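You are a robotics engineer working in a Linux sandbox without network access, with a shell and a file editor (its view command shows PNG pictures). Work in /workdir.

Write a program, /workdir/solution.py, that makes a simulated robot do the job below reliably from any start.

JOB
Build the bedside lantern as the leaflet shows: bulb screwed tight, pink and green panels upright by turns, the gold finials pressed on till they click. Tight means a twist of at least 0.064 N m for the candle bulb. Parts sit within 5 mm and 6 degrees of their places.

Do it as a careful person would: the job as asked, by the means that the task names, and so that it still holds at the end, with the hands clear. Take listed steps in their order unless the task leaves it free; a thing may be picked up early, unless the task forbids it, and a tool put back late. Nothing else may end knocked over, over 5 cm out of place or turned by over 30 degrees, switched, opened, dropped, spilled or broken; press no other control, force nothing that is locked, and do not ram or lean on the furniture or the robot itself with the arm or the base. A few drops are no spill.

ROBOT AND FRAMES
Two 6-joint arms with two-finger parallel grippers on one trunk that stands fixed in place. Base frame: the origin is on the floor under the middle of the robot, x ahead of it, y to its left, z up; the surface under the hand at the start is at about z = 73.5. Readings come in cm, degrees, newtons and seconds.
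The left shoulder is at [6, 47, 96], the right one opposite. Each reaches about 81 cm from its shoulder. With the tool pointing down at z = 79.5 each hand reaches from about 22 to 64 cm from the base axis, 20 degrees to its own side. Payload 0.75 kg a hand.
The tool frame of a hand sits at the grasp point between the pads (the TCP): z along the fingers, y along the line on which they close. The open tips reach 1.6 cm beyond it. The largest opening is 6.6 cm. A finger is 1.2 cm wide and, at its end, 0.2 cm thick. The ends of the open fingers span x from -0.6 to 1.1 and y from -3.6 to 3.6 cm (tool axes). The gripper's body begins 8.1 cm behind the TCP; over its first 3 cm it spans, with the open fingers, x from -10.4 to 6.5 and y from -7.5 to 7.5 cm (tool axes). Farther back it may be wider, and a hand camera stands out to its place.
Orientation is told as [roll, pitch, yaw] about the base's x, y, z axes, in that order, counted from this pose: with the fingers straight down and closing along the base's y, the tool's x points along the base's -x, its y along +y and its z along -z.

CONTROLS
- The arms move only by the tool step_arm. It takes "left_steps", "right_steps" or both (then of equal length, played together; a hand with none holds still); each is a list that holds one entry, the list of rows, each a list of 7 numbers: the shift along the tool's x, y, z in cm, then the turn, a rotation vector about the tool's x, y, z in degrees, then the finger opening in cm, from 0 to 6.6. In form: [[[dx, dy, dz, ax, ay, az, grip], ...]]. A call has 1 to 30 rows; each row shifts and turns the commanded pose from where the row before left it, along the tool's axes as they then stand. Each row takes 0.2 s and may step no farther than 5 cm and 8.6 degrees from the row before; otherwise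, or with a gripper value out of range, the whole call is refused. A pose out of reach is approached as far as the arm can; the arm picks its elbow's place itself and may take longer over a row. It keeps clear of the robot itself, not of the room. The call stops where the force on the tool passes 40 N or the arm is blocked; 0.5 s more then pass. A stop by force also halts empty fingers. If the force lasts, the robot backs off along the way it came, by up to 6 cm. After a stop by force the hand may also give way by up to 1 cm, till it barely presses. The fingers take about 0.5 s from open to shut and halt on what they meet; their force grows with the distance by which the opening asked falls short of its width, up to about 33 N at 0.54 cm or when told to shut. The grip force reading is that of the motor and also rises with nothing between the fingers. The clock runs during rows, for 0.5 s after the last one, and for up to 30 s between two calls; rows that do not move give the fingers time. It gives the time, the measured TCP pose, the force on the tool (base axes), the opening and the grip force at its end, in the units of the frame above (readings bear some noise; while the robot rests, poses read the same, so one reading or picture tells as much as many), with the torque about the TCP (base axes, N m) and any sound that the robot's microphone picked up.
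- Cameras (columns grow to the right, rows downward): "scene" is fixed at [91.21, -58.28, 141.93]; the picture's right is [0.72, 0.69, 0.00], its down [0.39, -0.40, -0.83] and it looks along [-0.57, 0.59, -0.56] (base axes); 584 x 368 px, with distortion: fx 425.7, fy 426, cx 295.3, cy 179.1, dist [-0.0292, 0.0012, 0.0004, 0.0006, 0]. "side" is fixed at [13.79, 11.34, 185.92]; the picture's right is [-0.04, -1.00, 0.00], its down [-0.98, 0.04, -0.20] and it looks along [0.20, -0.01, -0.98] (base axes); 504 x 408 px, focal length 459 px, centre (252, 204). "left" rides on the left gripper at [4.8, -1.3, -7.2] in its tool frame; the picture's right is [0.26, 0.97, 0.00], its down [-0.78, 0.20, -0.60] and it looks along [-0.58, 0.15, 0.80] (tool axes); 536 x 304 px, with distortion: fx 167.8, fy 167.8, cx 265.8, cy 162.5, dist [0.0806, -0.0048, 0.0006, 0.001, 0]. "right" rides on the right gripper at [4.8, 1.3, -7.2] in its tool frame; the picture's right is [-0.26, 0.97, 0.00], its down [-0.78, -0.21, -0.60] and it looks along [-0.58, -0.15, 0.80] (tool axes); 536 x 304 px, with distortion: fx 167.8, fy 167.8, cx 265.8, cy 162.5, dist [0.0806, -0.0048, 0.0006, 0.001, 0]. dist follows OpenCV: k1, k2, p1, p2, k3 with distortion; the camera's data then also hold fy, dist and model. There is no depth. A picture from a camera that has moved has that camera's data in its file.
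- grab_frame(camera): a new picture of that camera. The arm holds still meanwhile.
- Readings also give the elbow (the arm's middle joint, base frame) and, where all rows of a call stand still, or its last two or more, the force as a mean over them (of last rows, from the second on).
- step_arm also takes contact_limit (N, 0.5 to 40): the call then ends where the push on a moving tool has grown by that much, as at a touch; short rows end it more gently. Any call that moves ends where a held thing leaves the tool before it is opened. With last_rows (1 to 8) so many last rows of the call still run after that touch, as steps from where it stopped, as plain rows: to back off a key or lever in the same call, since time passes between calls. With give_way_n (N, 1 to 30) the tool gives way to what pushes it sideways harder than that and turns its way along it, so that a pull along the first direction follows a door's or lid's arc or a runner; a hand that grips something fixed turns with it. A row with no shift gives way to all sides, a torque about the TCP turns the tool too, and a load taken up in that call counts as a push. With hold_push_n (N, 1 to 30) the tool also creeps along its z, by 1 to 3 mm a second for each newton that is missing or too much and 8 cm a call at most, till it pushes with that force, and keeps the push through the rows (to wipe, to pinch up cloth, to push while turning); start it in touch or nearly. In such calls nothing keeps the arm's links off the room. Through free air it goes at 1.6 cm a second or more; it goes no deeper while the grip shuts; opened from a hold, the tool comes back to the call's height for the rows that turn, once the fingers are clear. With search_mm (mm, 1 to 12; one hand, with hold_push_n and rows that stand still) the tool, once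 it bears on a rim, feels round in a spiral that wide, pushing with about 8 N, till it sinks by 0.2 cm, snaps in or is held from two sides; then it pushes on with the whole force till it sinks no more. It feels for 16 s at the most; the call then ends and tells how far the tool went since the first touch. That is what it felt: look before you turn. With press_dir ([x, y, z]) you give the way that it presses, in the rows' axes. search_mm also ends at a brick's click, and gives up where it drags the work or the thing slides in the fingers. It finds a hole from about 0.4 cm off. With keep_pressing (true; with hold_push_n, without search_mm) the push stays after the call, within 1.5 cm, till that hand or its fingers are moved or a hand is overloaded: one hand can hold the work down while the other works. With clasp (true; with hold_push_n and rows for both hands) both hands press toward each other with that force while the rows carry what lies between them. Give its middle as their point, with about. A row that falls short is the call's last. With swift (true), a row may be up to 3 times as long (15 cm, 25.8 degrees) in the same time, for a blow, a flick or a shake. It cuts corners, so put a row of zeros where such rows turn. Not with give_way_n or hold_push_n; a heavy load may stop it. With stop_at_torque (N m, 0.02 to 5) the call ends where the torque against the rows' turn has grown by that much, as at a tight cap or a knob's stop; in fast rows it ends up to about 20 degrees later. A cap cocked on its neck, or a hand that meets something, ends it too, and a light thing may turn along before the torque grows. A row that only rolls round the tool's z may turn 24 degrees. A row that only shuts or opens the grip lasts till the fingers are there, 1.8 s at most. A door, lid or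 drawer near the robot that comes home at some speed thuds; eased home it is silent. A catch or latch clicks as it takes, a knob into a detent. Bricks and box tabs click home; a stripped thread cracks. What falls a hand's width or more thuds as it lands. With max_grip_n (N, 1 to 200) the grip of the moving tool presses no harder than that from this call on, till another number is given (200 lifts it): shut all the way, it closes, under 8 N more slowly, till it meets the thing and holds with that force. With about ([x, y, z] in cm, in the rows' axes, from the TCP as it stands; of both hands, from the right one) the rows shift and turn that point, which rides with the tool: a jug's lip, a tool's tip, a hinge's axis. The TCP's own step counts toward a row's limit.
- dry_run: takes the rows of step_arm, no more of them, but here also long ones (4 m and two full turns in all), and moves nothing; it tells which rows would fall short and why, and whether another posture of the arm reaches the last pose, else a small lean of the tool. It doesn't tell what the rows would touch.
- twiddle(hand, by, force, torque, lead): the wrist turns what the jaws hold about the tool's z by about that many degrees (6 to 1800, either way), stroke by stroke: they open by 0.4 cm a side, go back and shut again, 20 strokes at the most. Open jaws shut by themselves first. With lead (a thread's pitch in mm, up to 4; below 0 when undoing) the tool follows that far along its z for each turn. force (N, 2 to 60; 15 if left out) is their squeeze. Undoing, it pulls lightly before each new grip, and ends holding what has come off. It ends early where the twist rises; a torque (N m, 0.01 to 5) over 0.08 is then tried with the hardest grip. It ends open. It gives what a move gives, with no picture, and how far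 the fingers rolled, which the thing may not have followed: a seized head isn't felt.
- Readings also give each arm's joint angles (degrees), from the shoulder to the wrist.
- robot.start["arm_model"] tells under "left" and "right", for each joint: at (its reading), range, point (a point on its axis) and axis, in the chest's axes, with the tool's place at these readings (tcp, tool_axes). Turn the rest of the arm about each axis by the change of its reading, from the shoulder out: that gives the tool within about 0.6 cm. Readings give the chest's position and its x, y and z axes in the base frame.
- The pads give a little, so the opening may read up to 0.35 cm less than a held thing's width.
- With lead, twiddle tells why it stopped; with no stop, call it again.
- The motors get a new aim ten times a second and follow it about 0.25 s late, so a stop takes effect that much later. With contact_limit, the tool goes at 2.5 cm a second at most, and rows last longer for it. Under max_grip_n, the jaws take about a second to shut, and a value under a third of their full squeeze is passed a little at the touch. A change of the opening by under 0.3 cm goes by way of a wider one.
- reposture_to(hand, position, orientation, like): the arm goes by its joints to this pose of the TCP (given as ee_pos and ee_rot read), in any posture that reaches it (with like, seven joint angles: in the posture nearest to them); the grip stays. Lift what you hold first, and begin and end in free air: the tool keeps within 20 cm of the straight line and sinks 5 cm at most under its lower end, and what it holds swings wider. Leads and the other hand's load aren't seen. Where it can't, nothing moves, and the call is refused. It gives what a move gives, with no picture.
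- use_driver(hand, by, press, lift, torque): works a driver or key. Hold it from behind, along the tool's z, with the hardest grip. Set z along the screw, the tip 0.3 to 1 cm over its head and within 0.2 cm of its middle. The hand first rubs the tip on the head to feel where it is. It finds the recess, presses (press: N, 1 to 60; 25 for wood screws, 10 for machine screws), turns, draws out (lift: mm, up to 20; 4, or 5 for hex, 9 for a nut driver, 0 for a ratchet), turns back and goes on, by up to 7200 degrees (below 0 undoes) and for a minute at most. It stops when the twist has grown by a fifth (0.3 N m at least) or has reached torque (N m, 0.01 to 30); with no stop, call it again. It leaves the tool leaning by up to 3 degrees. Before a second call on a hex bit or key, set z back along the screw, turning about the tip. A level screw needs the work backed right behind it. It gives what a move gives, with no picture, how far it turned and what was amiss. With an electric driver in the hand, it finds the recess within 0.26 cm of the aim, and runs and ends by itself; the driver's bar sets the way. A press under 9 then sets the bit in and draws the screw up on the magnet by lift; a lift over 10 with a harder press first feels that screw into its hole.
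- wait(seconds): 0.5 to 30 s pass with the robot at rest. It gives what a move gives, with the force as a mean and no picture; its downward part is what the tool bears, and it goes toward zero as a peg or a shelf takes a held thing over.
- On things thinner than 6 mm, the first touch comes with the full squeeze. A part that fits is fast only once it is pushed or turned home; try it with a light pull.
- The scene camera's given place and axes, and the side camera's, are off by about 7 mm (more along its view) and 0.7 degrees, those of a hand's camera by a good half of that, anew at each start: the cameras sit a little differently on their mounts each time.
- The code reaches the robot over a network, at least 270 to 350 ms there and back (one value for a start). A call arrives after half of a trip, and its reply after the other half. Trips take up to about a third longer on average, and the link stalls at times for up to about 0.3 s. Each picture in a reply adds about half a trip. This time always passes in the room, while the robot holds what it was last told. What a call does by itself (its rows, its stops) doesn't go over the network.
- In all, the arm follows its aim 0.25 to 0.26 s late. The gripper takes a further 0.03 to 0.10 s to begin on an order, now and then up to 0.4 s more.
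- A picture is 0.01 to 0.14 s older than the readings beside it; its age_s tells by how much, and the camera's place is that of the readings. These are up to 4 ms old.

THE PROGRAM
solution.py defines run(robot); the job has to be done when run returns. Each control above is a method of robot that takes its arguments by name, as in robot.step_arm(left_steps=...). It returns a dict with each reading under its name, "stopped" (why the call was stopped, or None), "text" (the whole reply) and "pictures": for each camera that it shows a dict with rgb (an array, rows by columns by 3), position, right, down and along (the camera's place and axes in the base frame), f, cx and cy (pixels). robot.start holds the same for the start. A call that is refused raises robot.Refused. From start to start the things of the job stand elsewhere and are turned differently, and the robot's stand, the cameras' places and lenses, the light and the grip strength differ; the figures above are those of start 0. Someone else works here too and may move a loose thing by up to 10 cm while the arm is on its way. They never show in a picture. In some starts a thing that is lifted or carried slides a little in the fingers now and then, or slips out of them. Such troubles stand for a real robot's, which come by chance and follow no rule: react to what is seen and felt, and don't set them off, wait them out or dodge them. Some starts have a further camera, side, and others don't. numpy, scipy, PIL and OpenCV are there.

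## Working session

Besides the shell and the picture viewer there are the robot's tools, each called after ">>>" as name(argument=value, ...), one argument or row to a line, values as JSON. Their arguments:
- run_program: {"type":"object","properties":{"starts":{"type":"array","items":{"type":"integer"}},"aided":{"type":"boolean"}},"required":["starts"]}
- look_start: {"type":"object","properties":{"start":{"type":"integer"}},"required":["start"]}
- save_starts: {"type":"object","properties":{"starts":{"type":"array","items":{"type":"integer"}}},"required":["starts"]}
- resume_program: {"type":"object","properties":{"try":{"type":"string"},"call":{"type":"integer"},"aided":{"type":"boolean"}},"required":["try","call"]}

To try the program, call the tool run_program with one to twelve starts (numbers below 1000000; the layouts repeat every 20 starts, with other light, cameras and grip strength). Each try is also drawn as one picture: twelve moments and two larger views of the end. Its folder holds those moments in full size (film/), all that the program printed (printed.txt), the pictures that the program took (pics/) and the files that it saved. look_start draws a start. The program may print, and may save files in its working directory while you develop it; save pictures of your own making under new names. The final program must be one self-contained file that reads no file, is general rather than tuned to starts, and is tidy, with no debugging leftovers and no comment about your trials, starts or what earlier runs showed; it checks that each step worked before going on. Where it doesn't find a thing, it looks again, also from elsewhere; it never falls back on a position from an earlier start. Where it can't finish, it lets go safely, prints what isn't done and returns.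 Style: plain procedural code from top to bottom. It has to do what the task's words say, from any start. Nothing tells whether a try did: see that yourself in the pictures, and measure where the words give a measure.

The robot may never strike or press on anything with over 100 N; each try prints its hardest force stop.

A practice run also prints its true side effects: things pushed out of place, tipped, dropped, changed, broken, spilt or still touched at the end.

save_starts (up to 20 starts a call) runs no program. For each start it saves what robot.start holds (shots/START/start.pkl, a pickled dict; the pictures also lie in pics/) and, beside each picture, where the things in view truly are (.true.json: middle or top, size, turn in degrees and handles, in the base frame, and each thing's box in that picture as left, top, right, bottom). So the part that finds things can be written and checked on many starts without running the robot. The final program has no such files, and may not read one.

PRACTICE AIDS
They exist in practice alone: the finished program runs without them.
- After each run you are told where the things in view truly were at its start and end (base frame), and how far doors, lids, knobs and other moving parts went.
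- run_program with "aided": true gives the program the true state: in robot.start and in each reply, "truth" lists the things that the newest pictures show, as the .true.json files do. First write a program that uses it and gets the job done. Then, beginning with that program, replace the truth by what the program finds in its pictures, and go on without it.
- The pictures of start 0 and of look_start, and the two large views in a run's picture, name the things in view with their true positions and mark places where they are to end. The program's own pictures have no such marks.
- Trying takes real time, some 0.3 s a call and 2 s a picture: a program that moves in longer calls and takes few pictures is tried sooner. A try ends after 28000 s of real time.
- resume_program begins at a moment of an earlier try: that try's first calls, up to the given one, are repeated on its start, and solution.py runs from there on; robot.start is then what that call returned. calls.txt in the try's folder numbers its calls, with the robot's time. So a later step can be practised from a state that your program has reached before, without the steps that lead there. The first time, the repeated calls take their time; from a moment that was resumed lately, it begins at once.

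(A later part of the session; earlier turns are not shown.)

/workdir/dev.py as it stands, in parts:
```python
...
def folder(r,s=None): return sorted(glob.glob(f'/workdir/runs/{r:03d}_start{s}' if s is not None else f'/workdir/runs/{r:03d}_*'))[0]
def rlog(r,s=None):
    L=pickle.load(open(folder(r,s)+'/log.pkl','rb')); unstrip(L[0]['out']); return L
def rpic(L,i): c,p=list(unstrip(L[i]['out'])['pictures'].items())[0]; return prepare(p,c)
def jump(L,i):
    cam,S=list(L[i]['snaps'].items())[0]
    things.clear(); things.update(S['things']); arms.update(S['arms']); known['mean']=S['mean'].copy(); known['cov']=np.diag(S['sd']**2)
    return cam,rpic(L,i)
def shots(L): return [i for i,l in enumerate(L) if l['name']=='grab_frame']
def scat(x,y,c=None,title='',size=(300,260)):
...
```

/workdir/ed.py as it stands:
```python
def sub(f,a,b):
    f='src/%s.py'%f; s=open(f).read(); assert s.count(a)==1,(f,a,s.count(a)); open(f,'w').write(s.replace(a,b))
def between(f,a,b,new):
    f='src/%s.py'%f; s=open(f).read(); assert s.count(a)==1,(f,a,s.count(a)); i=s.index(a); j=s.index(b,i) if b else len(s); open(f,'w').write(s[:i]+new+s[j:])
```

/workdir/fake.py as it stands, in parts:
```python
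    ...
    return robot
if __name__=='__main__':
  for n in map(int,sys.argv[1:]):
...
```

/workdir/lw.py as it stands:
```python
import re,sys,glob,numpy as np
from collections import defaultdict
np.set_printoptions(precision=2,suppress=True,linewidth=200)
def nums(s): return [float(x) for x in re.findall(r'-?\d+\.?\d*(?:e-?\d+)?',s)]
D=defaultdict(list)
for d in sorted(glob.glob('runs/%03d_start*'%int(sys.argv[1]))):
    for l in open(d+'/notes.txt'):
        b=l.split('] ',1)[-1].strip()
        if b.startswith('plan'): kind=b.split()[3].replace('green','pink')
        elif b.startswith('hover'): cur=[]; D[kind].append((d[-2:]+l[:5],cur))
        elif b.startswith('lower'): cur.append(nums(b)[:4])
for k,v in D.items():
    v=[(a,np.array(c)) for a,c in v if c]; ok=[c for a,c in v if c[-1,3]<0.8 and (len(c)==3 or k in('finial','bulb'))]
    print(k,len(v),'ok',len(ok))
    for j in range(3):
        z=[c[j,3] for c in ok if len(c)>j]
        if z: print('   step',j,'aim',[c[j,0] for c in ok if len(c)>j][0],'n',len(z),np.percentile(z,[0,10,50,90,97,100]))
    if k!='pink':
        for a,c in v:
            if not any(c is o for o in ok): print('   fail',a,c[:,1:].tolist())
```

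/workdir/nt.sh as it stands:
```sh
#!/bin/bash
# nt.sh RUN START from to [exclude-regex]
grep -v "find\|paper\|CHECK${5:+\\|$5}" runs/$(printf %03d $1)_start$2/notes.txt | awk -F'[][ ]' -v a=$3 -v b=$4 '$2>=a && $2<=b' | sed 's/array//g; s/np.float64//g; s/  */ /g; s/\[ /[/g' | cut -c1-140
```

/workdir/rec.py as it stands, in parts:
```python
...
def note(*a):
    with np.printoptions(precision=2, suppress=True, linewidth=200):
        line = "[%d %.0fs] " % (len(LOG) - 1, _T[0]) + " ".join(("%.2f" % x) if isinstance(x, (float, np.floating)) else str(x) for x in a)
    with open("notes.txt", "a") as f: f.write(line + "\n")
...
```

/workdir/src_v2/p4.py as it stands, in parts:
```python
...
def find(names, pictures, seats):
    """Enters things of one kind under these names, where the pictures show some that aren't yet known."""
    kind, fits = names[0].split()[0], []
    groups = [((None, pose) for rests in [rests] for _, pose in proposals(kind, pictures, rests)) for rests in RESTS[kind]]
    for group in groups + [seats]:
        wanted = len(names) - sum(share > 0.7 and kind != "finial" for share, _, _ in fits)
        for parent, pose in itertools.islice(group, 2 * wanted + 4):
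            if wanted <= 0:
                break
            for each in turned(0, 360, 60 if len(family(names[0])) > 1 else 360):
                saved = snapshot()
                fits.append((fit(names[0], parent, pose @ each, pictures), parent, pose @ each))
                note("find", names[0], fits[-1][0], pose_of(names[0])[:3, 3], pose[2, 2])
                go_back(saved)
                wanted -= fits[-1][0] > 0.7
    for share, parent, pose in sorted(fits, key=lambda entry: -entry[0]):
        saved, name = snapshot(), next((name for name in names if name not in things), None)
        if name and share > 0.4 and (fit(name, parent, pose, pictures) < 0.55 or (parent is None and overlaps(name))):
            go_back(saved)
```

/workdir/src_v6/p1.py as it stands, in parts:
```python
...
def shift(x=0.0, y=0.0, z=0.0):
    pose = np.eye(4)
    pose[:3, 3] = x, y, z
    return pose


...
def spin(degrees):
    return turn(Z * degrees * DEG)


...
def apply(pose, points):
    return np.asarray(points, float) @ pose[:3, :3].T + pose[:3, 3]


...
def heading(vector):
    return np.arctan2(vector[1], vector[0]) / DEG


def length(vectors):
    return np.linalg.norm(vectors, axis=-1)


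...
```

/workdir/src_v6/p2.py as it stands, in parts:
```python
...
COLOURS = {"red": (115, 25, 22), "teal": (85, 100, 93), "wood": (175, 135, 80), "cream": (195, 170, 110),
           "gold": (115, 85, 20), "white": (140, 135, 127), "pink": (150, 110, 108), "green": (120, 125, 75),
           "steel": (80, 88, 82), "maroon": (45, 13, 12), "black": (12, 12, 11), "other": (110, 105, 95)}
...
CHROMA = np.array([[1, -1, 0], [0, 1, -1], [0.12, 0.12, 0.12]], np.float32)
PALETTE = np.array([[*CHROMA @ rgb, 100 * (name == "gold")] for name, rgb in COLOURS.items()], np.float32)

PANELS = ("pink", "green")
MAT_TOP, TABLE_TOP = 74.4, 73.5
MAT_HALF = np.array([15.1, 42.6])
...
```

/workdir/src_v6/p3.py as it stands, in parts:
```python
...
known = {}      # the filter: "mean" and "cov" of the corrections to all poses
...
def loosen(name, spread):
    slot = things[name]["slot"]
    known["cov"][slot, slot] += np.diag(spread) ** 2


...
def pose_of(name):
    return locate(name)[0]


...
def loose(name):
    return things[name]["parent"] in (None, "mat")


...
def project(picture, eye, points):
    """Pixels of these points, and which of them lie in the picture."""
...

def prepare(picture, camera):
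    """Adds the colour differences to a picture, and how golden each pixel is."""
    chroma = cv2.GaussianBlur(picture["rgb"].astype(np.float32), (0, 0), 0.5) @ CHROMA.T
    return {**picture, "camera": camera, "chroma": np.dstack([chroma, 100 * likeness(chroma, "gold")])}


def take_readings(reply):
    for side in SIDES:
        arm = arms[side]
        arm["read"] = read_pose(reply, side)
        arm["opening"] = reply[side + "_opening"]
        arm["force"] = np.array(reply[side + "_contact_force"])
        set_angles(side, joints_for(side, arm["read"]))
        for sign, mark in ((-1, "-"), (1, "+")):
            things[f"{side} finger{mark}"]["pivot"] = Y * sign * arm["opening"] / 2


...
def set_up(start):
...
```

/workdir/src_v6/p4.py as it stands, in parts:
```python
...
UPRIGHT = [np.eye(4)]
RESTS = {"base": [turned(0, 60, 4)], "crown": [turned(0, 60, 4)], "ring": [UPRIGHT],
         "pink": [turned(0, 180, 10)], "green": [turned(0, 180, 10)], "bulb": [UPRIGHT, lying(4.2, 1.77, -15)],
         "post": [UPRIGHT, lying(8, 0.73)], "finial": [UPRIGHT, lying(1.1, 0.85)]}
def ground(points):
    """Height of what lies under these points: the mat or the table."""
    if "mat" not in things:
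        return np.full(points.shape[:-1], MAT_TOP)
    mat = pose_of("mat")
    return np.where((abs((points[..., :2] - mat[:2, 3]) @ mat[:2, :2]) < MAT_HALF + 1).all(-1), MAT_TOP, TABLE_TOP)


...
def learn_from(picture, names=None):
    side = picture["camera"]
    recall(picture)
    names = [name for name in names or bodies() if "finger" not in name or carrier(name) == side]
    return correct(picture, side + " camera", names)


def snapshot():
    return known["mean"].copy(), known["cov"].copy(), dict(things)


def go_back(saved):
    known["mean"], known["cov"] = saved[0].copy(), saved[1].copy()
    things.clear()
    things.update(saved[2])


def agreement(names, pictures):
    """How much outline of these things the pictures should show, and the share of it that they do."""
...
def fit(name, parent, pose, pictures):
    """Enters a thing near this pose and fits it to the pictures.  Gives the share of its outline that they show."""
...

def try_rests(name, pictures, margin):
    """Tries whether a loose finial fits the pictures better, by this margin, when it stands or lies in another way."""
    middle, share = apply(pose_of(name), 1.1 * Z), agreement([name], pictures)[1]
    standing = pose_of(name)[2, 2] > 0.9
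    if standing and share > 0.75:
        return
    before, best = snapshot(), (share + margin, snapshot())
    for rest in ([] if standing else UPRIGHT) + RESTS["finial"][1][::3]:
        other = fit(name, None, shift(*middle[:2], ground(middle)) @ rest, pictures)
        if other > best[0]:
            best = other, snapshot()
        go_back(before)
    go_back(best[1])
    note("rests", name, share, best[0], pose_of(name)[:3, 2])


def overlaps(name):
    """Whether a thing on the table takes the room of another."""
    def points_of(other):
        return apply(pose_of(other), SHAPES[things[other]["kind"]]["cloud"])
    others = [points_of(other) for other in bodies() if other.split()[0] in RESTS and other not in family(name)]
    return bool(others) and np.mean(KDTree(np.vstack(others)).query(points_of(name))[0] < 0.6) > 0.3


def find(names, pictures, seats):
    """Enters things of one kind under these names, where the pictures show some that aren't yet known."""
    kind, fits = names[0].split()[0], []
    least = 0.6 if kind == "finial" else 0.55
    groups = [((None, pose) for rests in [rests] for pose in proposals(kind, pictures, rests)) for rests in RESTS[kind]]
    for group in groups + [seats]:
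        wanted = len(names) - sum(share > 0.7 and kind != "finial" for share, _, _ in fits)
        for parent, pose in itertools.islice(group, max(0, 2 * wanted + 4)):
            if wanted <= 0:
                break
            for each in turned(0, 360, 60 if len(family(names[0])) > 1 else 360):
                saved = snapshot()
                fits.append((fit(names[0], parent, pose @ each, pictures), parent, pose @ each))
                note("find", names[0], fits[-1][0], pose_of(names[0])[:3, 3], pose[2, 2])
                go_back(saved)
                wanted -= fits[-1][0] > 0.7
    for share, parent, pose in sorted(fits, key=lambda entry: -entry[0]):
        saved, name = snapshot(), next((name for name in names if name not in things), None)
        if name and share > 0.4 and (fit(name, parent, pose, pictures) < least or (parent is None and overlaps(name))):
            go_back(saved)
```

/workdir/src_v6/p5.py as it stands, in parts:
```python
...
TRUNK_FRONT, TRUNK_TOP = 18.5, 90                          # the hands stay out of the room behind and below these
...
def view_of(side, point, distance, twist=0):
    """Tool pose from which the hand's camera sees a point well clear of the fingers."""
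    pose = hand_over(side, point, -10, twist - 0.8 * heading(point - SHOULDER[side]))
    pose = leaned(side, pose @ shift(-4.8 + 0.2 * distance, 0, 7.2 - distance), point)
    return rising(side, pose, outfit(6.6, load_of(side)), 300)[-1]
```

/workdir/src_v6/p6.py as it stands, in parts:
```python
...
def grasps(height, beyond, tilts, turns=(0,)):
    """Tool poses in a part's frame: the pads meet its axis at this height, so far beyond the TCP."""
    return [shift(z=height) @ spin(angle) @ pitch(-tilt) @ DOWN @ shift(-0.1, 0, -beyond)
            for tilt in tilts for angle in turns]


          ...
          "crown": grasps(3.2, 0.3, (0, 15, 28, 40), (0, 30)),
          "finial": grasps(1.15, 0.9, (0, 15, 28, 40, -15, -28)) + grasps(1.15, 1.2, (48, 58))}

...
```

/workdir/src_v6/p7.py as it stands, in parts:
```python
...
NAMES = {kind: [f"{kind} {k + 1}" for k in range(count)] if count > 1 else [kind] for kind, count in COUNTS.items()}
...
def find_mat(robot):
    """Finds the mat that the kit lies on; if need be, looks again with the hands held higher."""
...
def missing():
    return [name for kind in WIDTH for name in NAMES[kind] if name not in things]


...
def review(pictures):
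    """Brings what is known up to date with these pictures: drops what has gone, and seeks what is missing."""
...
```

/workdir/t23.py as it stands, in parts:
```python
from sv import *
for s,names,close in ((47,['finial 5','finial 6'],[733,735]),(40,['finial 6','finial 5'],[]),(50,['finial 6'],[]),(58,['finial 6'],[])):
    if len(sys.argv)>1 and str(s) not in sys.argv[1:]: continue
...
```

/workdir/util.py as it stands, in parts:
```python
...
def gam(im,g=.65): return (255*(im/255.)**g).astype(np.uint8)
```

View /workdir/v/a.png

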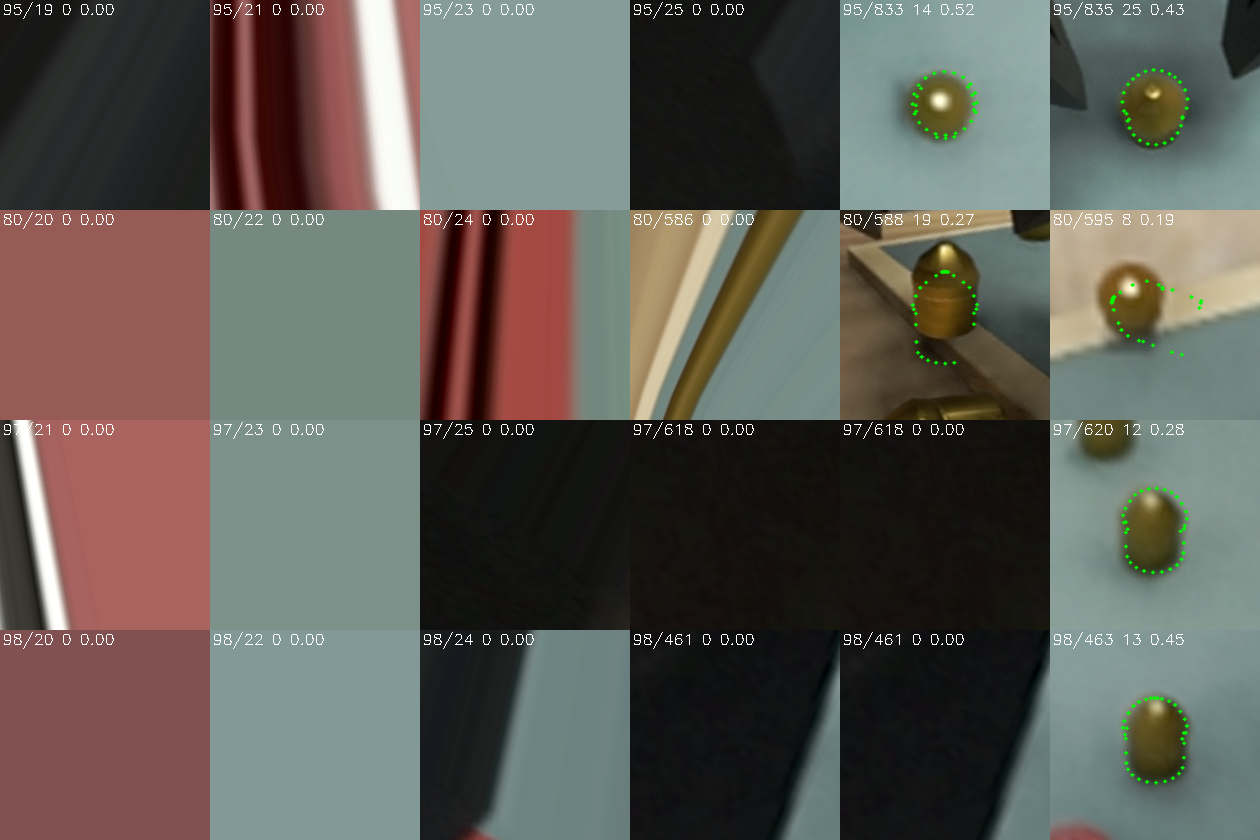

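```bash
cd /workdir && cat > t.py <<'P'
from dev import *
rows=[]
for s,n,i in ((95,'finial 6',833),(95,'finial 6',835),(97,'finial 5',620),(98,'finial 4',463),(80,'finial 3',588),(80,'finial 3',595)):
    L=rlog(17,s); S=shots(L); cam,p=jump(L,i); known['cov']*=.1
    c=apply(pose_of(n),1.1*Z); u=project(p,pose_of(cam+' camera'),c[None])[0][0].round().astype(int); R=int(2.6/length(c-pose_of(cam+' camera')[:3,3])*190)+4
    b=np.s_[u[1]-R:u[1]+R,u[0]-R:u[0]+R]
    ch=p['chroma'][b]; tot=ch[...,2]/.12+30
    ims=[gam(p['rgb'][b],.8)]+[np.repeat(np.clip(x,0,255).astype(np.uint8)[...,None],3,2) for x in (ch[...,3]*2.55,128+ch[...,0]/tot*600,128+ch[...,1]/tot*400)]
    rows.append(np.vstack([cv2.resize(x,(210,210),interpolation=cv2.INTER_NEAREST) for x in ims]))
    print(s,i,'rgb row',[tuple(int(v) for v in x) for x in p['rgb'][u[1]+1,u[0]-R+2:u[0]:max(1,R//8)]])
cv2.imwrite('v/a.png',np.hstack(rows)[...,::-1])
P
python t.py
```

```text
95 833 rgb row [(125, 154, 152), (124, 152, 149), (123, 151, 148), (119, 146, 143), (119, 146, 142), (113, 138, 135), (110, 122, 106), (89, 77, 35), (100, 85, 35)]
95 835 rgb row [(93, 121, 117), (83, 107, 104), (72, 89, 86), (67, 82, 79), (54, 67, 65), (46, 56, 55), (75, 69, 41), (90, 70, 22), (73, 58, 14)]
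97 620 rgb row [(106, 127, 120), (108, 128, 121), (110, 131, 124), (110, 131, 124), (112, 132, 125), (113, 129, 118), (99, 107, 88), (87, 85, 54), (126, 115, 71), (123, 109, 60), (98, 83, 34), (84, 68, 22)]
98 463 rgb row [(111, 133, 132), (112, 133, 130), (109, 125, 116), (106, 112, 91), (127, 125, 87), (161, 152, 102), (147, 134, 80), (113, 97, 46), (93, 76, 31), (81, 65, 23), (75, 60, 21)]
80 588 rgb row [(36, 45, 42), (37, 45, 43), (42, 52, 49), (44, 53, 50), (42, 51, 48), (35, 41, 40), (29, 27, 18), (39, 26, 4), (65, 43, 5)]
80 595 rgb row [(175, 155, 123), (172, 153, 122), (169, 149, 121), (171, 151, 125), (125, 97, 63), (94, 59, 14), (85, 58, 11), (76, 54, 14)]
```

View /workdir/v/a.png

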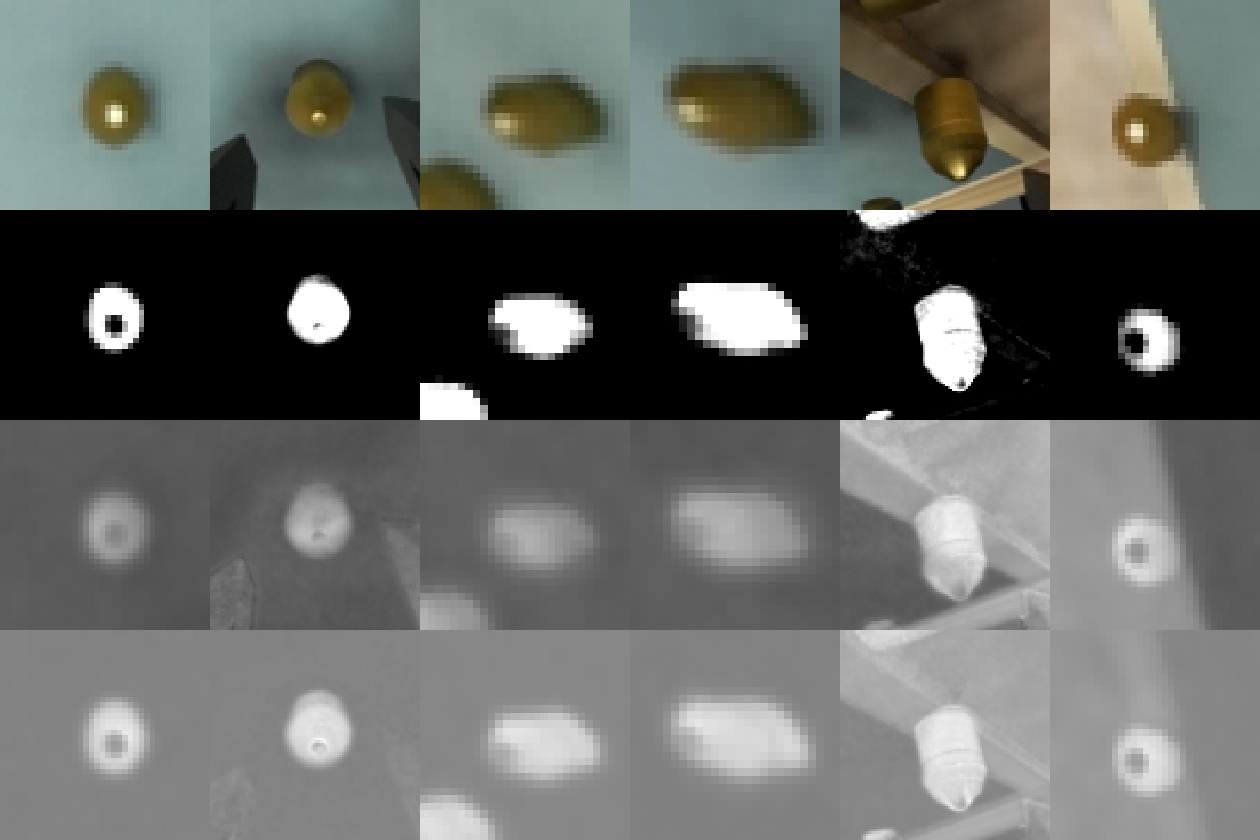

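```bash
cd /workdir && python - <<'P'
from ed import *
sub('p2','''PALETTE = np.array([[*CHROMA @ rgb, 100 * (name == "gold")] for name, rgb in COLOURS.items()], np.float32)
''','''

def chroma_of(rgb):
    """Warmth, yellowness and lightness of colours, and how golden they are whatever the light."""
    warm, yellow, light = np.moveaxis(rgb @ CHROMA.T, -1, 0)
    golden = (yellow - 0.5 * warm) / (light / CHROMA[2, 0] + 30)
    return np.stack([warm, yellow, light, 600 * np.clip(golden, 0.02, 0.19)], -1).astype(np.float32)


PALETTE = chroma_of(np.array(list(COLOURS.values())))
''')
between('p3','def prepare(picture, camera):','def take_readings','''def prepare(picture, camera):
    smooth = cv2.GaussianBlur(picture["rgb"].astype(np.float32), (0, 0), 0.5)
    return {**picture, "camera": camera, "chroma": chroma_of(smooth)}


''')
sub('p4','''@ mat[:2, :2]) < MAT_HALF + 1).all(-1), MAT_TOP, TABLE_TOP)''','''@ mat[:2, :2]) < MAT_HALF + 1.45).all(-1), MAT_TOP, TABLE_TOP)''')
P
cat > sv.py <<'P'
from dev import *
import dev
# sv.py run start : replay the first survey with the current code, print finials
def replay(r,s,note=lambda *a:None):
    L=rlog(r,s); set_up(L[0]['out'])
    class R: start=L[0]['out']
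    dev.note=note
    find_mat(R); P=[]
    for i,l in enumerate(L[1:],1):
        if l['name']=='grab_frame':
            p=rpic(L,i); loosen(p['camera']+' offset',[.02]*6); learn_from(p); P.append(p)
            if len(P)==13: break
        else: take_readings(l['out'])
    review(P); return L,P,i
if __name__=='__main__':
  for s in map(int,sys.argv[2:]):
    N=[]; t=time.time(); L,P,i=replay(int(sys.argv[1]),s,lambda *a:N.append(a))
    W=[pose_of(n)[:2,3] for n in NAMES['finial'] if n in things]
    false=max([0]+[a[2] for a in N if a[0]=='find' and 'finial' in a[1] and min(length(a[3][:2]-w) for w in W)>2.5])
    print(s,missing(),' | '.join('%.1f %.1f %s%s %.2f'%(*pose_of(n)[:2,3],'m' if apply(pose_of(n),1.1*Z)[2]>75.05 else 't','' if pose_of(n)[2,2]>.9 else ' L%.0f'%heading(pose_of(n)[:3,2]),agreement([n],P)[1]) for n in NAMES['finial'] if n in things),'false %.2f %.0fs'%(false,time.time()-t),flush=True)
P
(python sv.py 17 81 89 93 94 95 96 97 99 80 84 > o1.txt 2>&1 &) ; (python sv.py 17 85 98; python sv.py 16 60 63 64 66 67 70 71) > o2.txt 2>&1; sleep 25; cat o1.txt o2.txt
```

```text
81 [] 45.5 -38.0 m 0.94 | 36.0 -35.7 m 0.93 | 43.9 -33.1 m 0.93 | 32.5 -31.4 m 0.93 | 36.1 -30.7 m 0.93 | 35.4 -47.8 t 0.92 false 0.15 43s
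89 [] 37.4 -43.0 m 0.94 | 26.1 -45.2 m 0.93 | 41.6 -37.5 m 0.93 | 23.5 -52.7 t 0.93 | 30.4 -41.1 m 0.94 | 26.4 -40.1 m 0.92 false 0.17 50s
93 [] 36.5 -34.5 m 0.94 | 28.0 -35.0 m 0.93 | 25.5 -51.8 t 0.93 | 20.8 -32.1 m 0.92 | 20.8 -37.0 m 0.92 | 42.2 -52.2 t 0.86 false 0.17 58s
94 [] 43.0 -36.7 m 0.95 | 41.9 -30.1 m 0.95 | 52.5 -21.1 m 0.94 | 47.5 -37.1 m 0.94 | 37.0 -30.8 m 0.93 | 34.5 -34.3 m 0.92 false 0.20 44s
95 [] 37.6 -51.6 t 0.93 | 46.4 -34.7 m 0.92 | 29.7 -35.7 m 0.91 | 34.6 -37.7 m 0.92 | 29.7 -40.6 m 0.91 | 55.7 -49.6 t 0.90 false 0.19 50s
96 ['green 3'] 34.7 -23.6 m 0.91 | 48.1 -21.6 m 0.92 | 36.2 -39.9 t 0.92 | 32.5 -30.6 m 0.92 | 31.4 -37.9 t 0.91 | 30.3 -23.7 m 0.91 false 0.13 64s
97 [] 48.2 -31.7 m 0.94 | 45.5 -27.5 m 0.94 | 39.2 -36.8 m 0.93 | 34.0 -33.3 m 0.92 | 36.9 -28.5 m 0.93 | 32.1 -29.1 m 0.92 false 0.16 48s
99 [] 31.1 -39.2 m 0.94 | 39.4 -38.9 m 0.94 | 37.8 -31.2 m 0.93 | 31.1 -32.6 m 0.93 | 25.2 -36.8 m 0.92 | 25.5 -32.7 m 0.90 false 0.15 59s
80 [] 37.8 -26.1 m 0.94 | 38.1 -34.2 m 0.94 | 48.9 -28.8 m 0.93 | 32.3 -26.3 m 0.90 | 27.3 -41.7 t 0.88 | 42.4 -36.2 t 0.78 false 0.18 53s
84 [] 33.0 -50.0 t 0.93 | 37.1 -43.2 m 0.94 | 44.3 -35.3 m 0.93 | 29.4 -35.8 m 0.92 | 34.9 -35.9 m 0.90 | 47.3 -39.6 m 0.91 false 0.17 23s
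85 [] 42.9 -34.4 m 0.94 | 47.6 -38.0 m 0.93 | 52.9 -46.7 t 0.91 | 30.2 -42.9 m 0.90 | 29.8 -35.4 m 0.90 | 24.0 -45.7 t 0.87 false 0.20 58s
98 [] 40.2 -35.5 m 0.94 | 42.9 -51.2 t 0.93 | 34.7 -35.5 m 0.93 | 46.1 -41.1 m 0.93 | 29.2 -35.4 m 0.92 | 23.0 -42.0 t 0.87 false 0.13 39s
60 [] 48.8 -28.9 m 0.94 | 37.7 -26.2 m 0.91 | 38.1 -34.3 m 0.91 | 32.3 -26.3 m 0.91 | 27.3 -41.7 t 0.84 | 42.4 -35.5 t L-97 0.91 false 0.18 55s
63 [] 44.6 -38.6 m 0.94 | 40.9 -43.7 m 0.94 | 46.9 -48.4 t 0.92 | 34.5 -35.5 m 0.92 | 30.2 -42.6 m 0.91 | 29.0 -35.4 m 0.91 false 0.17 47s
64 [] 35.2 -35.8 m 0.84 | 37.3 -43.2 m 0.82 | 44.6 -35.2 m 0.81 | 29.6 -35.8 m 0.75 | 33.2 -49.9 t 0.74 | 47.5 -39.5 m 0.72 false 0.15 57s
66 [] 43.2 -40.7 m 0.94 | 40.3 -35.5 m 0.93 | 45.7 -52.3 t 0.93 | 31.9 -37.2 m 0.93 | 37.6 -47.5 t 0.92 | 28.9 -51.6 t 0.90 false 0.17 45s
67 ['post 6'] 46.9 -34.0 m 0.94 | 34.8 -36.3 m 0.91 | 29.3 -36.2 m 0.90 | 30.8 -39.6 m 0.87 | 38.1 -45.8 t L-92 0.91 | 43.5 -45.7 t 0.79 false 0.16 72s
70 [] 38.8 -27.1 m 0.94 | 45.9 -25.5 m 0.94 | 30.1 -38.6 t 0.92 | 35.4 -39.4 t 0.92 | 29.4 -25.6 m 0.91 | 32.8 -34.4 t L-92 0.87 false 0.15 52s
71 [] 40.4 -38.3 m 0.94 | 27.3 -37.8 m 0.92 | 36.8 -45.7 t 0.93 | 24.0 -35.6 m 0.92 | 23.9 -40.6 m 0.91 | 32.3 -44.6 t L-96 0.91 false 0.13 52s
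```

```bash
cd /workdir && grep -E "find (green|pink)|missing|paper" runs/017_start96/notes.txt | cut -c1-120 | head -50; grep -E "find post|missing" runs/016_start67/notes.txt | head -30; grep -c "missing \['" runs/017_start*/notes.txt | tr '\n' ' '; for s in 81 89 93 94 95 97 99 80 84 85 98; do grep -m1 missing runs/017_start$s/notes.txt; done
```

```text
[31 48s] paper green 1 5.45 68.25
[31 48s] find green 1 0.79 [29.58 47.47 74.4 ] 1.00
[31 48s] paper green 1 2.29 102.01
[31 48s] find green 1 0.37 [45.15 47.74 74.4 ] 1.00
[31 48s] paper green 1 0.29 143.24
[31 48s] find green 1 0.82 [37.63 38.98 74.4 ] 1.00
[31 48s] paper green 1 18.75 61.10
[31 48s] find green 1 0.12 [44.32 45.42 74.4 ] 1.00
[31 48s] paper green 1 5.87 46.14
[31 48s] find green 1 0.18 [28.47 50.37 74.4 ] 1.00
[31 48s] paper green 1 22.67 61.20
[31 48s] find green 1 0.12 [46.79 50.83 74.4 ] 1.00
[31 48s] paper green 1 14.54 21.70
[31 48s] find green 1 0.00 [29.72 44.52 74.4 ] 1.00
[31 48s] paper green 1 15.07 42.87
[31 48s] find green 1 0.15 [36.64 36.06 74.4 ] 1.00
[31 48s] paper green 1 38.84 26.29
[31 48s] find green 1 0.00 [36.73 43.16 74.4 ] 1.00
[31 48s] paper green 1 47.60 72.14
[31 48s] find green 1 0.00 [46.91 45.91 74.4 ] 1.00
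[31 48s] paper green 1 104.46 0.46
[31 48s] find green 1 0.00 [41.64 17.81 76.4 ] 1.00
[31 48s] paper green 1 124.56 0.00
[31 48s] find green 1 0.00 [34.78 17.77 76.39] 1.00
[31 48s] paper green 1 30.64 0.73
[31 48s] find green 1 0.00 [31.32 11.77 76.38] 1.00
[31 48s] paper green 1 76.95 0.00
[31 48s] find green 1 0.00 [34.81  5.76 76.34] 1.00
[31 48s] paper green 1 49.14 0.00
[31 48s] find green 1 0.00 [41.77  5.83 76.4 ] 1.00
[31 48s] paper green 1 39.15 0.00
[31 48s] find green 1 0.00 [45.13 11.84 76.39] 1.00
[31 48s] paper green 1 0.29 143.24
[31 48s] paper green 2 5.82 67.92
[31 48s] paper pink 1 95.03 0.00
[31 48s] find pink 1 0.83 [29.6  38.94 74.4 ] 1.00
[31 48s] paper pink 1 162.60 0.00
[31 48s] find pink 1 0.85 [37.56 47.47 74.4 ] 1.00
[31 48s] paper pink 1 204.25 0.00
[31 48s] find pink 1 0.84 [45.63 39.03 74.4 ] 1.00
[31 48s] paper pink 1 162.60 0.00
[31 48s] paper pink 2 202.42 0.00
[31 48s] paper pink 3 94.83 0.00
[31 48s] paper green 3 0.65 121.10
[31 48s] find green 3 0.51 [45.33 47.47 74.4 ] 1.00
[31 48s] paper green 3 4.69 59.62
[31 48s] find green 3 0.25 [44.51 45.05 74.4 ] 1.00
[31 48s] paper green 3 8.48 60.50
[31 48s] find green 3 0.16 [46.21 50.8  74.4 ] 1.00
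[31 48s] paper green 3 2.93 30.13
[30 46s] find post 1 0.75 [36.3  19.16 74.4 ] 1.00
[30 46s] find post 1 0.72 [39.3  14.04 74.4 ] 1.00
[30 46s] find post 1 0.74 [45.96 14.03 74.4 ] 1.00
[30 46s] find post 1 0.79 [43.04 19.06 74.4 ] 1.00
[30 46s] find post 1 0.80 [32.4  14.19 74.4 ] 1.00
[30 46s] find post 1 0.69 [29.48 19.18 74.4 ] 1.00
[30 46s] find post 1 0.32 [38.27 32.63 74.4 ] 1.00
[30 46s] find post 1 0.18 [30.21 28.83 74.4 ] 1.00
[30 46s] find post 1 0.34 [29.12 24.43 74.4 ] 1.00
[30 46s] find post 1 0.25 [37.88 36.87 74.4 ] 1.00
[30 46s] find post 1 0.26 [45.35 28.48 74.4 ] 1.00
[30 46s] find post 1 0.25 [46.03 23.86 74.4 ] 1.00
[30 46s] find post 1 0.30 [37.59 34.86 74.4 ] 1.00
[30 46s] find post 1 0.22 [29.49 26.38 74.4 ] 1.00
[30 46s] find post 1 0.18 [45.87 32.3  74.4 ] 1.00
[30 46s] find post 1 0.41 [37.28 23.89 74.4 ] 1.00
[30 46s] find post 1 0.23 [38.25 27.81 75.13] 0.00
[30 46s] find post 1 0.23 [37.5  39.99 75.13] 0.00
[30 46s] find post 1 0.27 [38.27 26.34 75.13] 0.00
[30 46s] find post 1 0.25 [38.72 38.19 75.13] 0.00
[30 46s] find post 1 0.20 [46.36 17.66 75.13] 0.00
[30 46s] find post 1 0.23 [46.25 36.5  75.13] 0.00
[30 46s] find post 1 0.11 [44.79  3.02 76.39] 1.00
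[30 46s] find post 1 0.28 [37.94  7.09 76.29] 1.00
[30 46s] find post 1 0.18 [30.96  3.19 76.34] 1.00
[30 46s] find post 1 0.10 [30.87 -4.78 76.36] 1.00
[30 46s] find post 1 0.13 [37.74 -8.87 76.4 ] 1.00
[30 46s] find post 1 0.09 [44.7  -4.97 76.35] 1.00
[30 46s] find post 6 0.49 [29.47 18.83 74.4 ] 1.00
[30 46s] find post 6 0.27 [29.81 24.36 74.4 ] 1.00
runs/017_start80/notes.txt:0 runs/017_start81/notes.txt:0 runs/017_start84/notes.txt:0 runs/017_start85/notes.txt:0 runs/017_start89/notes.txt:0 runs/017_start93/notes.txt:4 runs/017_start94/notes.txt:0 runs/017_start95/notes.txt:6 runs/017_start96/notes.txt:1 runs/017_start97/notes.txt:2 runs/017_start98/notes.txt:1 runs/017_start99/notes.txt:0 [31 46s] missing []
[30 47s] missing []
[30 47s] missing []
[30 44s] missing []
[31 49s] missing []
[31 47s] missing []
[30 47s] missing []
[30 46s] missing []
[30 48s] missing []
[30 46s] missing []
[30 46s] missing []
```

```bash
cd /workdir && cat > fr3.py <<'P'
from dev import *
import dev,re
dev.note=lambda *a:None
def scores(name,pics):
    middle=apply(pose_of(name),1.1*Z); before=snapshot(); out=[]; cur=agreement([name],pics)
    for rest in UPRIGHT+RESTS['finial'][1][::3]:
        sh=fit(name,None,shift(*middle[:2],ground(middle))@rest,pics); out.append((sh,pose_of(name)[:3,2])); go_back(before)
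    st=out[0][0]; m=max([s for s,a in out if a[1]<-.7]); p=max([s for s,a in out if a[1]>.7]); o=max([0]+[s for s,a in out[1:] if abs(a[1])<=.7])
    return 'due %.0f cur %.2f up %.2f -y %.2f +y %.2f x %.2f'%(*cur,st,m,p,o)
for s in map(int,sys.argv[1:]):
    L=rlog(17,s); N=open(folder(17,s)+'/notes.txt').read()
    A=[(int(i),n) for i,n in re.findall(r'\[(\d+) \d+s\] inspect (finial \d) \S+\n',N)]
    seen=set()
    for (i,n),(j,m) in zip(A,A[1:]):
        if n==m and j-i<=3 and n not in seen:
            pics=[rpic(L,i),rpic(L,j)]; jump(L,j)
            if not loose(n): continue
            seen.add(n); known['cov']*=.2; print(s,n,'%.0f'%pose_of(n)[2,2],scores(n,pics),flush=True)
P
(python fr3.py 80 95 97 > o1.txt 2>&1 &) ; python fr3.py 98 85 93 > o2.txt 2>&1; sleep 5; cat o1.txt o2.txt
```

```text
80 finial 2 1 due 24 cur 0.83 up 0.82 -y 0.64 +y 0.52 x 0.39
80 finial 3 1 due 19 cur 0.41 up 0.81 -y 0.51 +y 0.41 x 0.58
80 finial 4 1 due 21 cur 0.81 up 0.81 -y 0.66 +y 0.53 x 0.37
80 finial 1 1 due 31 cur 0.86 up 0.86 -y 0.51 +y 0.49 x 0.51
80 finial 5 1 due 31 cur 0.86 up 0.86 -y 0.55 +y 0.51 x 0.52
80 finial 6 1 due 31 cur 0.69 up 0.60 -y 0.82 +y 0.66 x 0.46
95 finial 1 1 due 33 cur 0.81 up 0.87 -y 0.44 +y 0.42 x 0.48
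95 finial 3 1 due 33 cur 0.87 up 0.87 -y 0.49 +y 0.48 x 0.49
95 finial 2 1 due 36 cur 0.85 up 0.88 -y 0.53 +y 0.42 x 0.50
95 finial 4 1 due 35 cur 0.87 up 0.87 -y 0.45 +y 0.50 x 0.52
95 finial 5 1 due 35 cur 0.87 up 0.87 -y 0.51 +y 0.46 x 0.51
95 finial 6 1 due 39 cur 0.87 up 0.87 -y 0.50 +y 0.51 x 0.49
97 finial 1 1 due 24 cur 0.74 up 0.82 -y 0.55 +y 0.41 x 0.62
97 finial 3 1 due 23 cur 0.82 up 0.82 -y 0.57 +y 0.50 x 0.39
97 finial 2 1 due 32 cur 0.85 up 0.86 -y 0.45 +y 0.49 x 0.47
97 finial 4 1 due 31 cur 0.86 up 0.84 -y 0.54 +y 0.50 x 0.42
97 finial 5 1 due 33 cur 0.87 up 0.87 -y 0.46 +y 0.47 x 0.49
97 finial 6 1 due 31 cur 0.86 up 0.86 -y 0.45 +y 0.46 x 0.45
98 finial 1 1 due 34 cur 0.87 up 0.87 -y 0.37 +y 0.47 x 0.45
98 finial 2 1 due 29 cur 0.83 up 0.86 -y 0.38 +y 0.49 x 0.48
98 finial 3 1 due 33 cur 0.86 up 0.87 -y 0.46 +y 0.45 x 0.44
98 finial 4 1 due 35 cur 0.88 up 0.87 -y 0.54 +y 0.45 x 0.46
98 finial 5 1 due 41 cur 0.87 up 0.89 -y 0.46 +y 0.51 x 0.56
98 finial 6 1 due 40 cur 0.89 up 0.89 -y 0.55 +y 0.49 x 0.46
85 finial 2 1 due 32 cur 0.44 up 0.44 -y 0.22 +y 0.27 x 0.33
85 finial 3 1 due 32 cur 0.87 up 0.87 -y 0.44 +y 0.44 x 0.42
85 finial 1 1 due 35 cur 0.85 up 0.88 -y 0.47 +y 0.55 x 0.54
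85 finial 4 1 due 34 cur 0.87 up 0.87 -y 0.51 +y 0.48 x 0.50
85 finial 5 1 due 40 cur 0.89 up 0.89 -y 0.49 +y 0.50 x 0.49
85 finial 6 1 due 40 cur 0.87 up 0.89 -y 0.53 +y 0.53 x 0.49
93 finial 1 1 due 33 cur 0.34 up 0.34 -y 0.20 +y 0.17 x 0.19
93 finial 4 1 due 33 cur 0.84 up 0.87 -y 0.40 +y 0.44 x 0.40
93 finial 6 1 due 36 cur 0.86 up 0.88 -y 0.48 +y 0.46 x 0.46
93 finial 2 1 due 33 cur 0.84 up 0.84 -y 0.48 +y 0.44 x 0.47
93 finial 3 1 due 33 cur 0.79 up 0.82 -y 0.43 +y 0.50 x 0.41
```

```bash
cd /workdir && python - <<'P'
from ed import *
between('p4','def try_rests','def overlaps','''def try_rests(name, pictures, margin):
    """Tries whether a loose finial fits the pictures better, by this margin, when it stands or lies in another way."""
    pose, (due, share) = pose_of(name), agreement([name], pictures)
    middle, standing = apply(pose, 1.1 * Z), pose[2, 2] > 0.9
    if standing and share > 0.95 * due / (due + 5):
        return
    before, best = snapshot(), (share + margin, snapshot())
    for rest in [spin(heading(pose[:3, 0]) * standing)] + RESTS["finial"][1][::3]:
        other = fit(name, None, shift(*middle[:2], ground(middle)) @ rest, pictures)
        if other > best[0]:
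            best = other, snapshot()
        go_back(before)
    go_back(best[1])
    note("rests", name, share, best[0], pose_of(name)[:3, 2])


''')
sub('p4','''    least = 0.6 if kind == "finial" else 0.55
''','')
sub('p4','''< least or (parent''','''< 0.55 or (parent''')
sub('p6','''grasps(1.15, 0.9, (0, 15, 28, 40, -15, -28)) + grasps(1.15, 1.2, (48, 58))''','''grasps(1.15, 0.9, (0, 15, 28, 40, -15, -28, -40)) + grasps(1.15, 1.2, (48, 58, -48, -58))''')
sub('p5','''    """Tool pose from which the hand's camera sees a point well clear of the fingers."""
''','''    """Tool pose from which the hand's camera sees a point well clear of the fingers."""
    point = np.maximum(point, [TRUNK_FRONT, -np.inf, 0])
''')
P
./nt.sh 17 97 505 575 | grep -vE "\] (find|paper) " | cut -c1-330 | sed 's/array//g; s/np.float64//g'; python pt.py 17
```

```text
[505 835s] opening 0.38
[507 837s] inspect green 3 50/0.81
[507 837s] held [0.08 -0.02 0.01 0.32 0.19 -0.13]
[511 845s] inspect green 3 63/0.83 green 3 44/0.92 base 41/0.95 base 25/0.92
[514 849s] inspect green 3 20/0.93 green 3 43/0.93 base 41/0.96 base 32/0.76
[517 853s] inspect green 3 9/0.91 green 3 37/0.92 base 41/0.94 base 37/0.73
[517 853s] hover [0.15 -0.04 2.33] 0.06 [0.13 -0.02 0.02 0.27 0.21 -0.08]
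[518 857s] skewed [-0.08 -0.2 1.45] [1.7 -2.7 7.1]
[519 861s] square [-0.11 0.01 1.62] [6.3 -6.7 -1. ]
[520 863s] lower 1.10 [-0.05 -0.02 1.08] [-0.4 0.7 2. ]
[521 864s] lower 0.50 [-0.02 -0.06 0.46] [0. 0.4 1.8]
[522 866s] lower -0.20 [-0.04 0.1 -0.02] [0.2 -1.4 8.1]
[525 867s] inspect green 3 4/0.90 green 3 55/0.98 base 41/0.97 base 21/0.45
[528 871s] inspect green 3 8/0.98 green 3 12/0.98 base 41/0.97 base 35/0.78
[528 871s] placed green 3 [-0.02 0.09 -0.05] 0.33
[537 886s] again green 2 0.39 0.75 [-0.06 -0. 0.12 -0.67 3.57 -0.64]
[537 886s] missing []
[537 886s] sits [('green 1', ([0.05, 0.1 , 0.03]), (0.08687982793700955)), ('green 2', ([-0.02, 0.06, 0.57]), (1.7947745037591996)), ('green
[537 886s] TROUBLE a green doesn't sit as it should
[545 898s] again pink 2 0.33 0.66 [-0.07 0.03 0.2 -1.51 -1.86 -1.5 ]
[545 898s] missing []
[545 898s] plan 1.49 left green 2 10.00
[547 905s] inspect green 2 23/0.91
[547 905s] at green 2 [-1.33 -0.25 -7.41]
[549 907s] inspect green 2 29/0.96
[549 907s] at green 2 [-0.6 -0.05 -3.03]
[551 909s] inspect green 2 39/0.98
[551 909s] at green 2 [-0.03 0.03 -0.05]
[552 911s] opening 0.39
[554 913s] inspect green 2 43/0.87
[554 913s] held [0.01 -0.06 0.03 -0.06 -0.11 0.18]
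[559 922s] inspect green 2 93/0.68 green 2 46/0.85 base 54/0.97 base 14/0.97
[559 922s] again green 2 0.70 0.84 [0.24 0.01 0.54 0.02 -0.57 -0.02]
[562 927s] inspect green 2 66/0.76 green 2 42/0.93 base 47/0.98 base 24/0.57
[565 930s] inspect green 2 58/0.75 green 2 39/0.94 base 41/0.98 base 22/0.66
[565 930s] hover [0. -0. 2.55] 0.26 [0.3 -0.06 0.54 -0.11 -0.32 0. ]
[566 935s] skewed [-0.05 0.1 1.76] [-3.3 7.9 -2. ]
[567 939s] square [-0.08 0.05 1.77] [5.6 -11.7 0.3]
[568 940s] lower 1.10 [0.03 -0.03 1.21] [1.2 -1.1 2.3]
[569 942s] lower 0.50 [-0.03 -0.03 0.65] [0.8 -1.1 2.9]
[570 944s] lower -0.35 [-0.04 0.12 -0.01] [1.4 -4.3 10.2]
[573 945s] inspect green 2 58/0.86 green 2 35/0.94 base 41/0.97 base 37/0.77
start80 piL10:2 piL0:1 piL0:1 grL0:1 grL0:2 grL0:1
start81 piL0:1 piR20:1 piL0:1 piL0:1 grL10:1 grL10:1 grL0:1
start84 piL0:1 piR0:1 piL0:1 piL0:1 grL20:1 grL20:1 grL0:1
start85 piL0:2 piR10:1 piL0:1 piL0:4 grL20:1 grL20:1 grL0:3
start89 piL10:1 piR0:1 piL10:1 piL10:1 grL20:1 grL20:1 grL0:1
start93 piL0:1 piL0:1 piL0:1 grL0:1 grL0:1 grL0:1 fiR28:2
start94 piL0:1 piR20:1 piL0:1 piL0:1 grL20:1 grL10:1 grL0:1
start95 piL0:1 piR0:1 piL0:1 piL0:1 grL20:1 grL20:1 grL0:1
start96 piL0:1 piL0:1 piL0:2 grL0:1 grL0:1 grL0:1
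start97 piL0:1 piR20:1 piL0:1 piL0:1 grL10:1 grL0:1 grL0:1 grL10:1
start98 piL0:1 piR10:1 piL10:2 piL0:1 piR10:1 grL28:2 grL20:1 grL0:1
start99 piL0:1 piR0:1 piL0:1 piL0:1 grL0:1 grL0:1 grL0:1
ok 83 mean [ 0.03 -0.01  2.46 -0.02 -0.    1.64 -0.    0.    1.69 -0.01  0.01  0.04] 
    sd [0.09 0.1  0.15 0.11 0.18 0.15 0.07 0.06 0.09 0.1  0.13 0.11]
fail 11 mean [ 0.07  0.01  2.47 -0.01 -0.04  1.81 -0.03 -0.03  1.86 -0.1  -0.04  1.74] 
    sd [0.06 0.07 0.13 0.09 0.23 0.24 0.09 0.09 0.18 0.13 0.25 0.28]
fail first 8 mean [ 0.05  0.01  2.46 -0.01 -0.04  1.73 -0.03 -0.03  1.8  -0.11 -0.08  1.63] 
    sd [0.06 0.08 0.15 0.1  0.18 0.23 0.09 0.1  0.17 0.14 0.25 0.26]
x hover->skewed slope -0.02 sd 0.107 -> 0.107
x skewed->square slope 0.18 sd 0.076 -> 0.073
x square->lower slope 0.78 sd 0.107 -> 0.089
y hover->skewed slope -0.26 sd 0.182 -> 0.180
y skewed->square slope 0.00 sd 0.061 -> 0.061
y square->lower slope 0.45 sd 0.139 -> 0.136
z hover->skewed slope 0.01 sd 0.164 -> 0.164
z skewed->square slope 0.43 sd 0.112 -> 0.087
|y| square 0 0.08 70 ok 0.94 ok or in mouth 0.94
|y| square 0.08 0.16 20 ok 0.75 ok or in mouth 0.80
|y| square 0.16 0.24 1 ok 0.00 ok or in mouth 0.00
|y| square 0.24 1 0 ok nan ok or in mouth nan/workdir/pt.py:35: RuntimeWarning: Mean of empty slice.
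  m=(abs(f[:,9])>=lo)&(abs(f[:,9])<hi); print('|y| square',lo,hi,m.sum(),'ok %.2f'%f[m,1].mean(),'ok or in mouth %.2f'%(f[m,13]<1.43).mean())
numpy/_core/_methods.py:144: RuntimeWarning: invalid value encountered in scalar divide
  ret = ret.dtype.type(ret / rcount)
```

```bash
cd /workdir && ./nt.sh 17 98 425 510 | grep -vE "\] (find|paper) " | cut -c1-330 | sed 's/array//g; s/np.float64//g'; python lw.py 17 | tail -30
```

```text
[425 724s] opening 0.37
[427 725s] inspect pink 3 50/0.80
[427 725s] held [0.11 0.01 -0. 0.53 0.33 -0.13]
[431 732s] inspect pink 3 57/0.82 pink 3 40/0.74 base 57/0.86 base 32/0.93
[431 732s] again pink 3 0.78 0.79 [0.05 0. 0.03 -0.05 -0.56 0.03]
[434 736s] inspect pink 3 20/0.60 pink 3 39/0.41 base 55/0.91 base 47/0.85
[434 736s] again pink 3 0.47 0.45 [0.07 0. 0.05 0.04 -0.43 -0.01]
[437 740s] inspect pink 3 14/0.48 pink 3 39/0.51 base 55/0.85 base 52/0.82
[437 740s] again pink 3 0.46 0.43 [0.09 0. 0.07 -0.01 -0.37 0.03]
[437 740s] hover [-0.04 -0.06 2.45] 0.13 [0.15 0. -0.03 0.42 0.14 -0.18]
[438 744s] skewed [0.19 -0.07 1.76] [-0.3 0.2 -3.5]
[439 748s] trim [0.11 -0.16 1.78]
[440 750s] square [0.14 0.02 1.7 ] [7.7 -13.1 0.4]
[441 751s] lower 1.10 [0.2 0.21 0.93] [-3. 6.4 0.5]
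[442 753s] lower 0.50 [0.12 0.14 0.42] [-0.4 1.7 1.9]
[443 754s] lower -0.20 [0.02 -0.05 0.08] [4.1 -4.3 11.3]
[446 756s] inspect pink 3 27/0.71 pink 3 50/0.84 base 55/0.92 base 57/0.85
[449 759s] inspect pink 3 32/0.82 pink 3 16/0.63 base 55/0.92 base 64/0.87
[449 759s] placed pink 3 [-0.02 0.02 0.13] 0.14
[458 776s] missing []
[458 776s] sits [('pink 2', ([0.67, 0.12, -0.06]), (1.1760186540588413)), ('pink 1', ([0.04, 0.05, -0.01]), (0.08141079998049196)), ('pink 3
[458 776s] TROUBLE a pink doesn't sit as it should
[467 795s] again finial 4 0.31 0.39 [0.13 0.03 -0. 0. 0. -1.11]
[467 795s] poor finial 4 16.21 0.31
[467 795s] gone finial 4
[467 795s] missing ['finial 4']
[495 843s] missing []
[495 843s] plan 7.30 right pink 2 10.00
[498 863s] inspect pink 2 16/0.53
[498 863s] again pink 2 0.40 0.42 [-0. -0.04 0. -0.19 -0.01 -0.15]
[498 863s] at pink 2 [-1.46 0.24 -9.14]
[500 866s] inspect pink 2 41/0.73
[500 866s] at pink 2 [-0.54 0.15 -2.9 ]
[502 868s] inspect pink 2 67/0.66
[502 868s] at pink 2 [-0.09 0.08 -0.06]
[503 870s] opening 0.41
[505 872s] inspect pink 2 51/0.61
[505 872s] again pink 2 0.57 0.74 [0.53 0. -0.22 -0.12 1.39 0.04]
[505 872s] held [0.55 -0.04 -0.26 -0.26 1.74 0.25]
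[510 881s] inspect pink 2 49/0.29 pink 2 71/0.71 base 50/0.97 base 23/1.00
[510 881s] again pink 2 0.49 0.52 [0.15 -0.01 0.03 -0. -1.42 -0.07]
bulb 12 ok 12
   step 0 aim 0.8 n 12 [0.55 0.66 0.81 0.87 0.9  0.91]
   step 1 aim 0.2 n 12 [-0.02  0.12  0.23  0.31  0.34  0.35]
   step 2 aim -0.28 n 11 [-0.17 -0.14 -0.09 -0.04  0.02  0.04]
post 72 ok 71
   step 0 aim 1.6 n 71 [1.42 1.49 1.63 1.73 1.77 1.79]
   step 1 aim 1.0 n 71 [0.76 0.88 0.99 1.08 1.12 1.14]
   step 2 aim -0.2 n 71 [-0.12 -0.07  0.01  0.07  0.1   0.12]
   fail 84[141  [[0.06, 0.08, 1.35], [0.21, -0.14, -0.0]]
pink 94 ok 75
   step 0 aim 1.1 n 75 [0.91 0.97 1.11 1.23 1.26 1.33]
   step 1 aim 0.5 n 75 [0.29 0.38 0.52 0.63 0.7  0.74]
   step 2 aim -0.23 n 75 [-0.11 -0.06  0.01  0.14  0.44  0.52]
crown 12 ok 12
   step 0 aim 1.9 n 12 [1.76 1.76 1.83 1.98 2.06 2.1 ]
   step 1 aim 1.3 n 12 [1.11 1.15 1.27 1.37 1.4  1.41]
   step 2 aim -0.31 n 12 [0.   0.   0.06 0.1  0.12 0.13]
finial 74 ok 73
   step 0 aim 0.8 n 73 [0.27 0.52 0.77 0.93 1.01 1.02]
   step 1 aim 0.2 n 73 [-0.3  -0.02  0.16  0.29  0.38  0.46]
   step 2 aim -0.2 n 60 [-0.39 -0.27 -0.05  0.13  0.21  0.27]
   fail 93[633  [[0.02, 0.17, 1.16], [-0.18, 0.08, 1.12]]
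```

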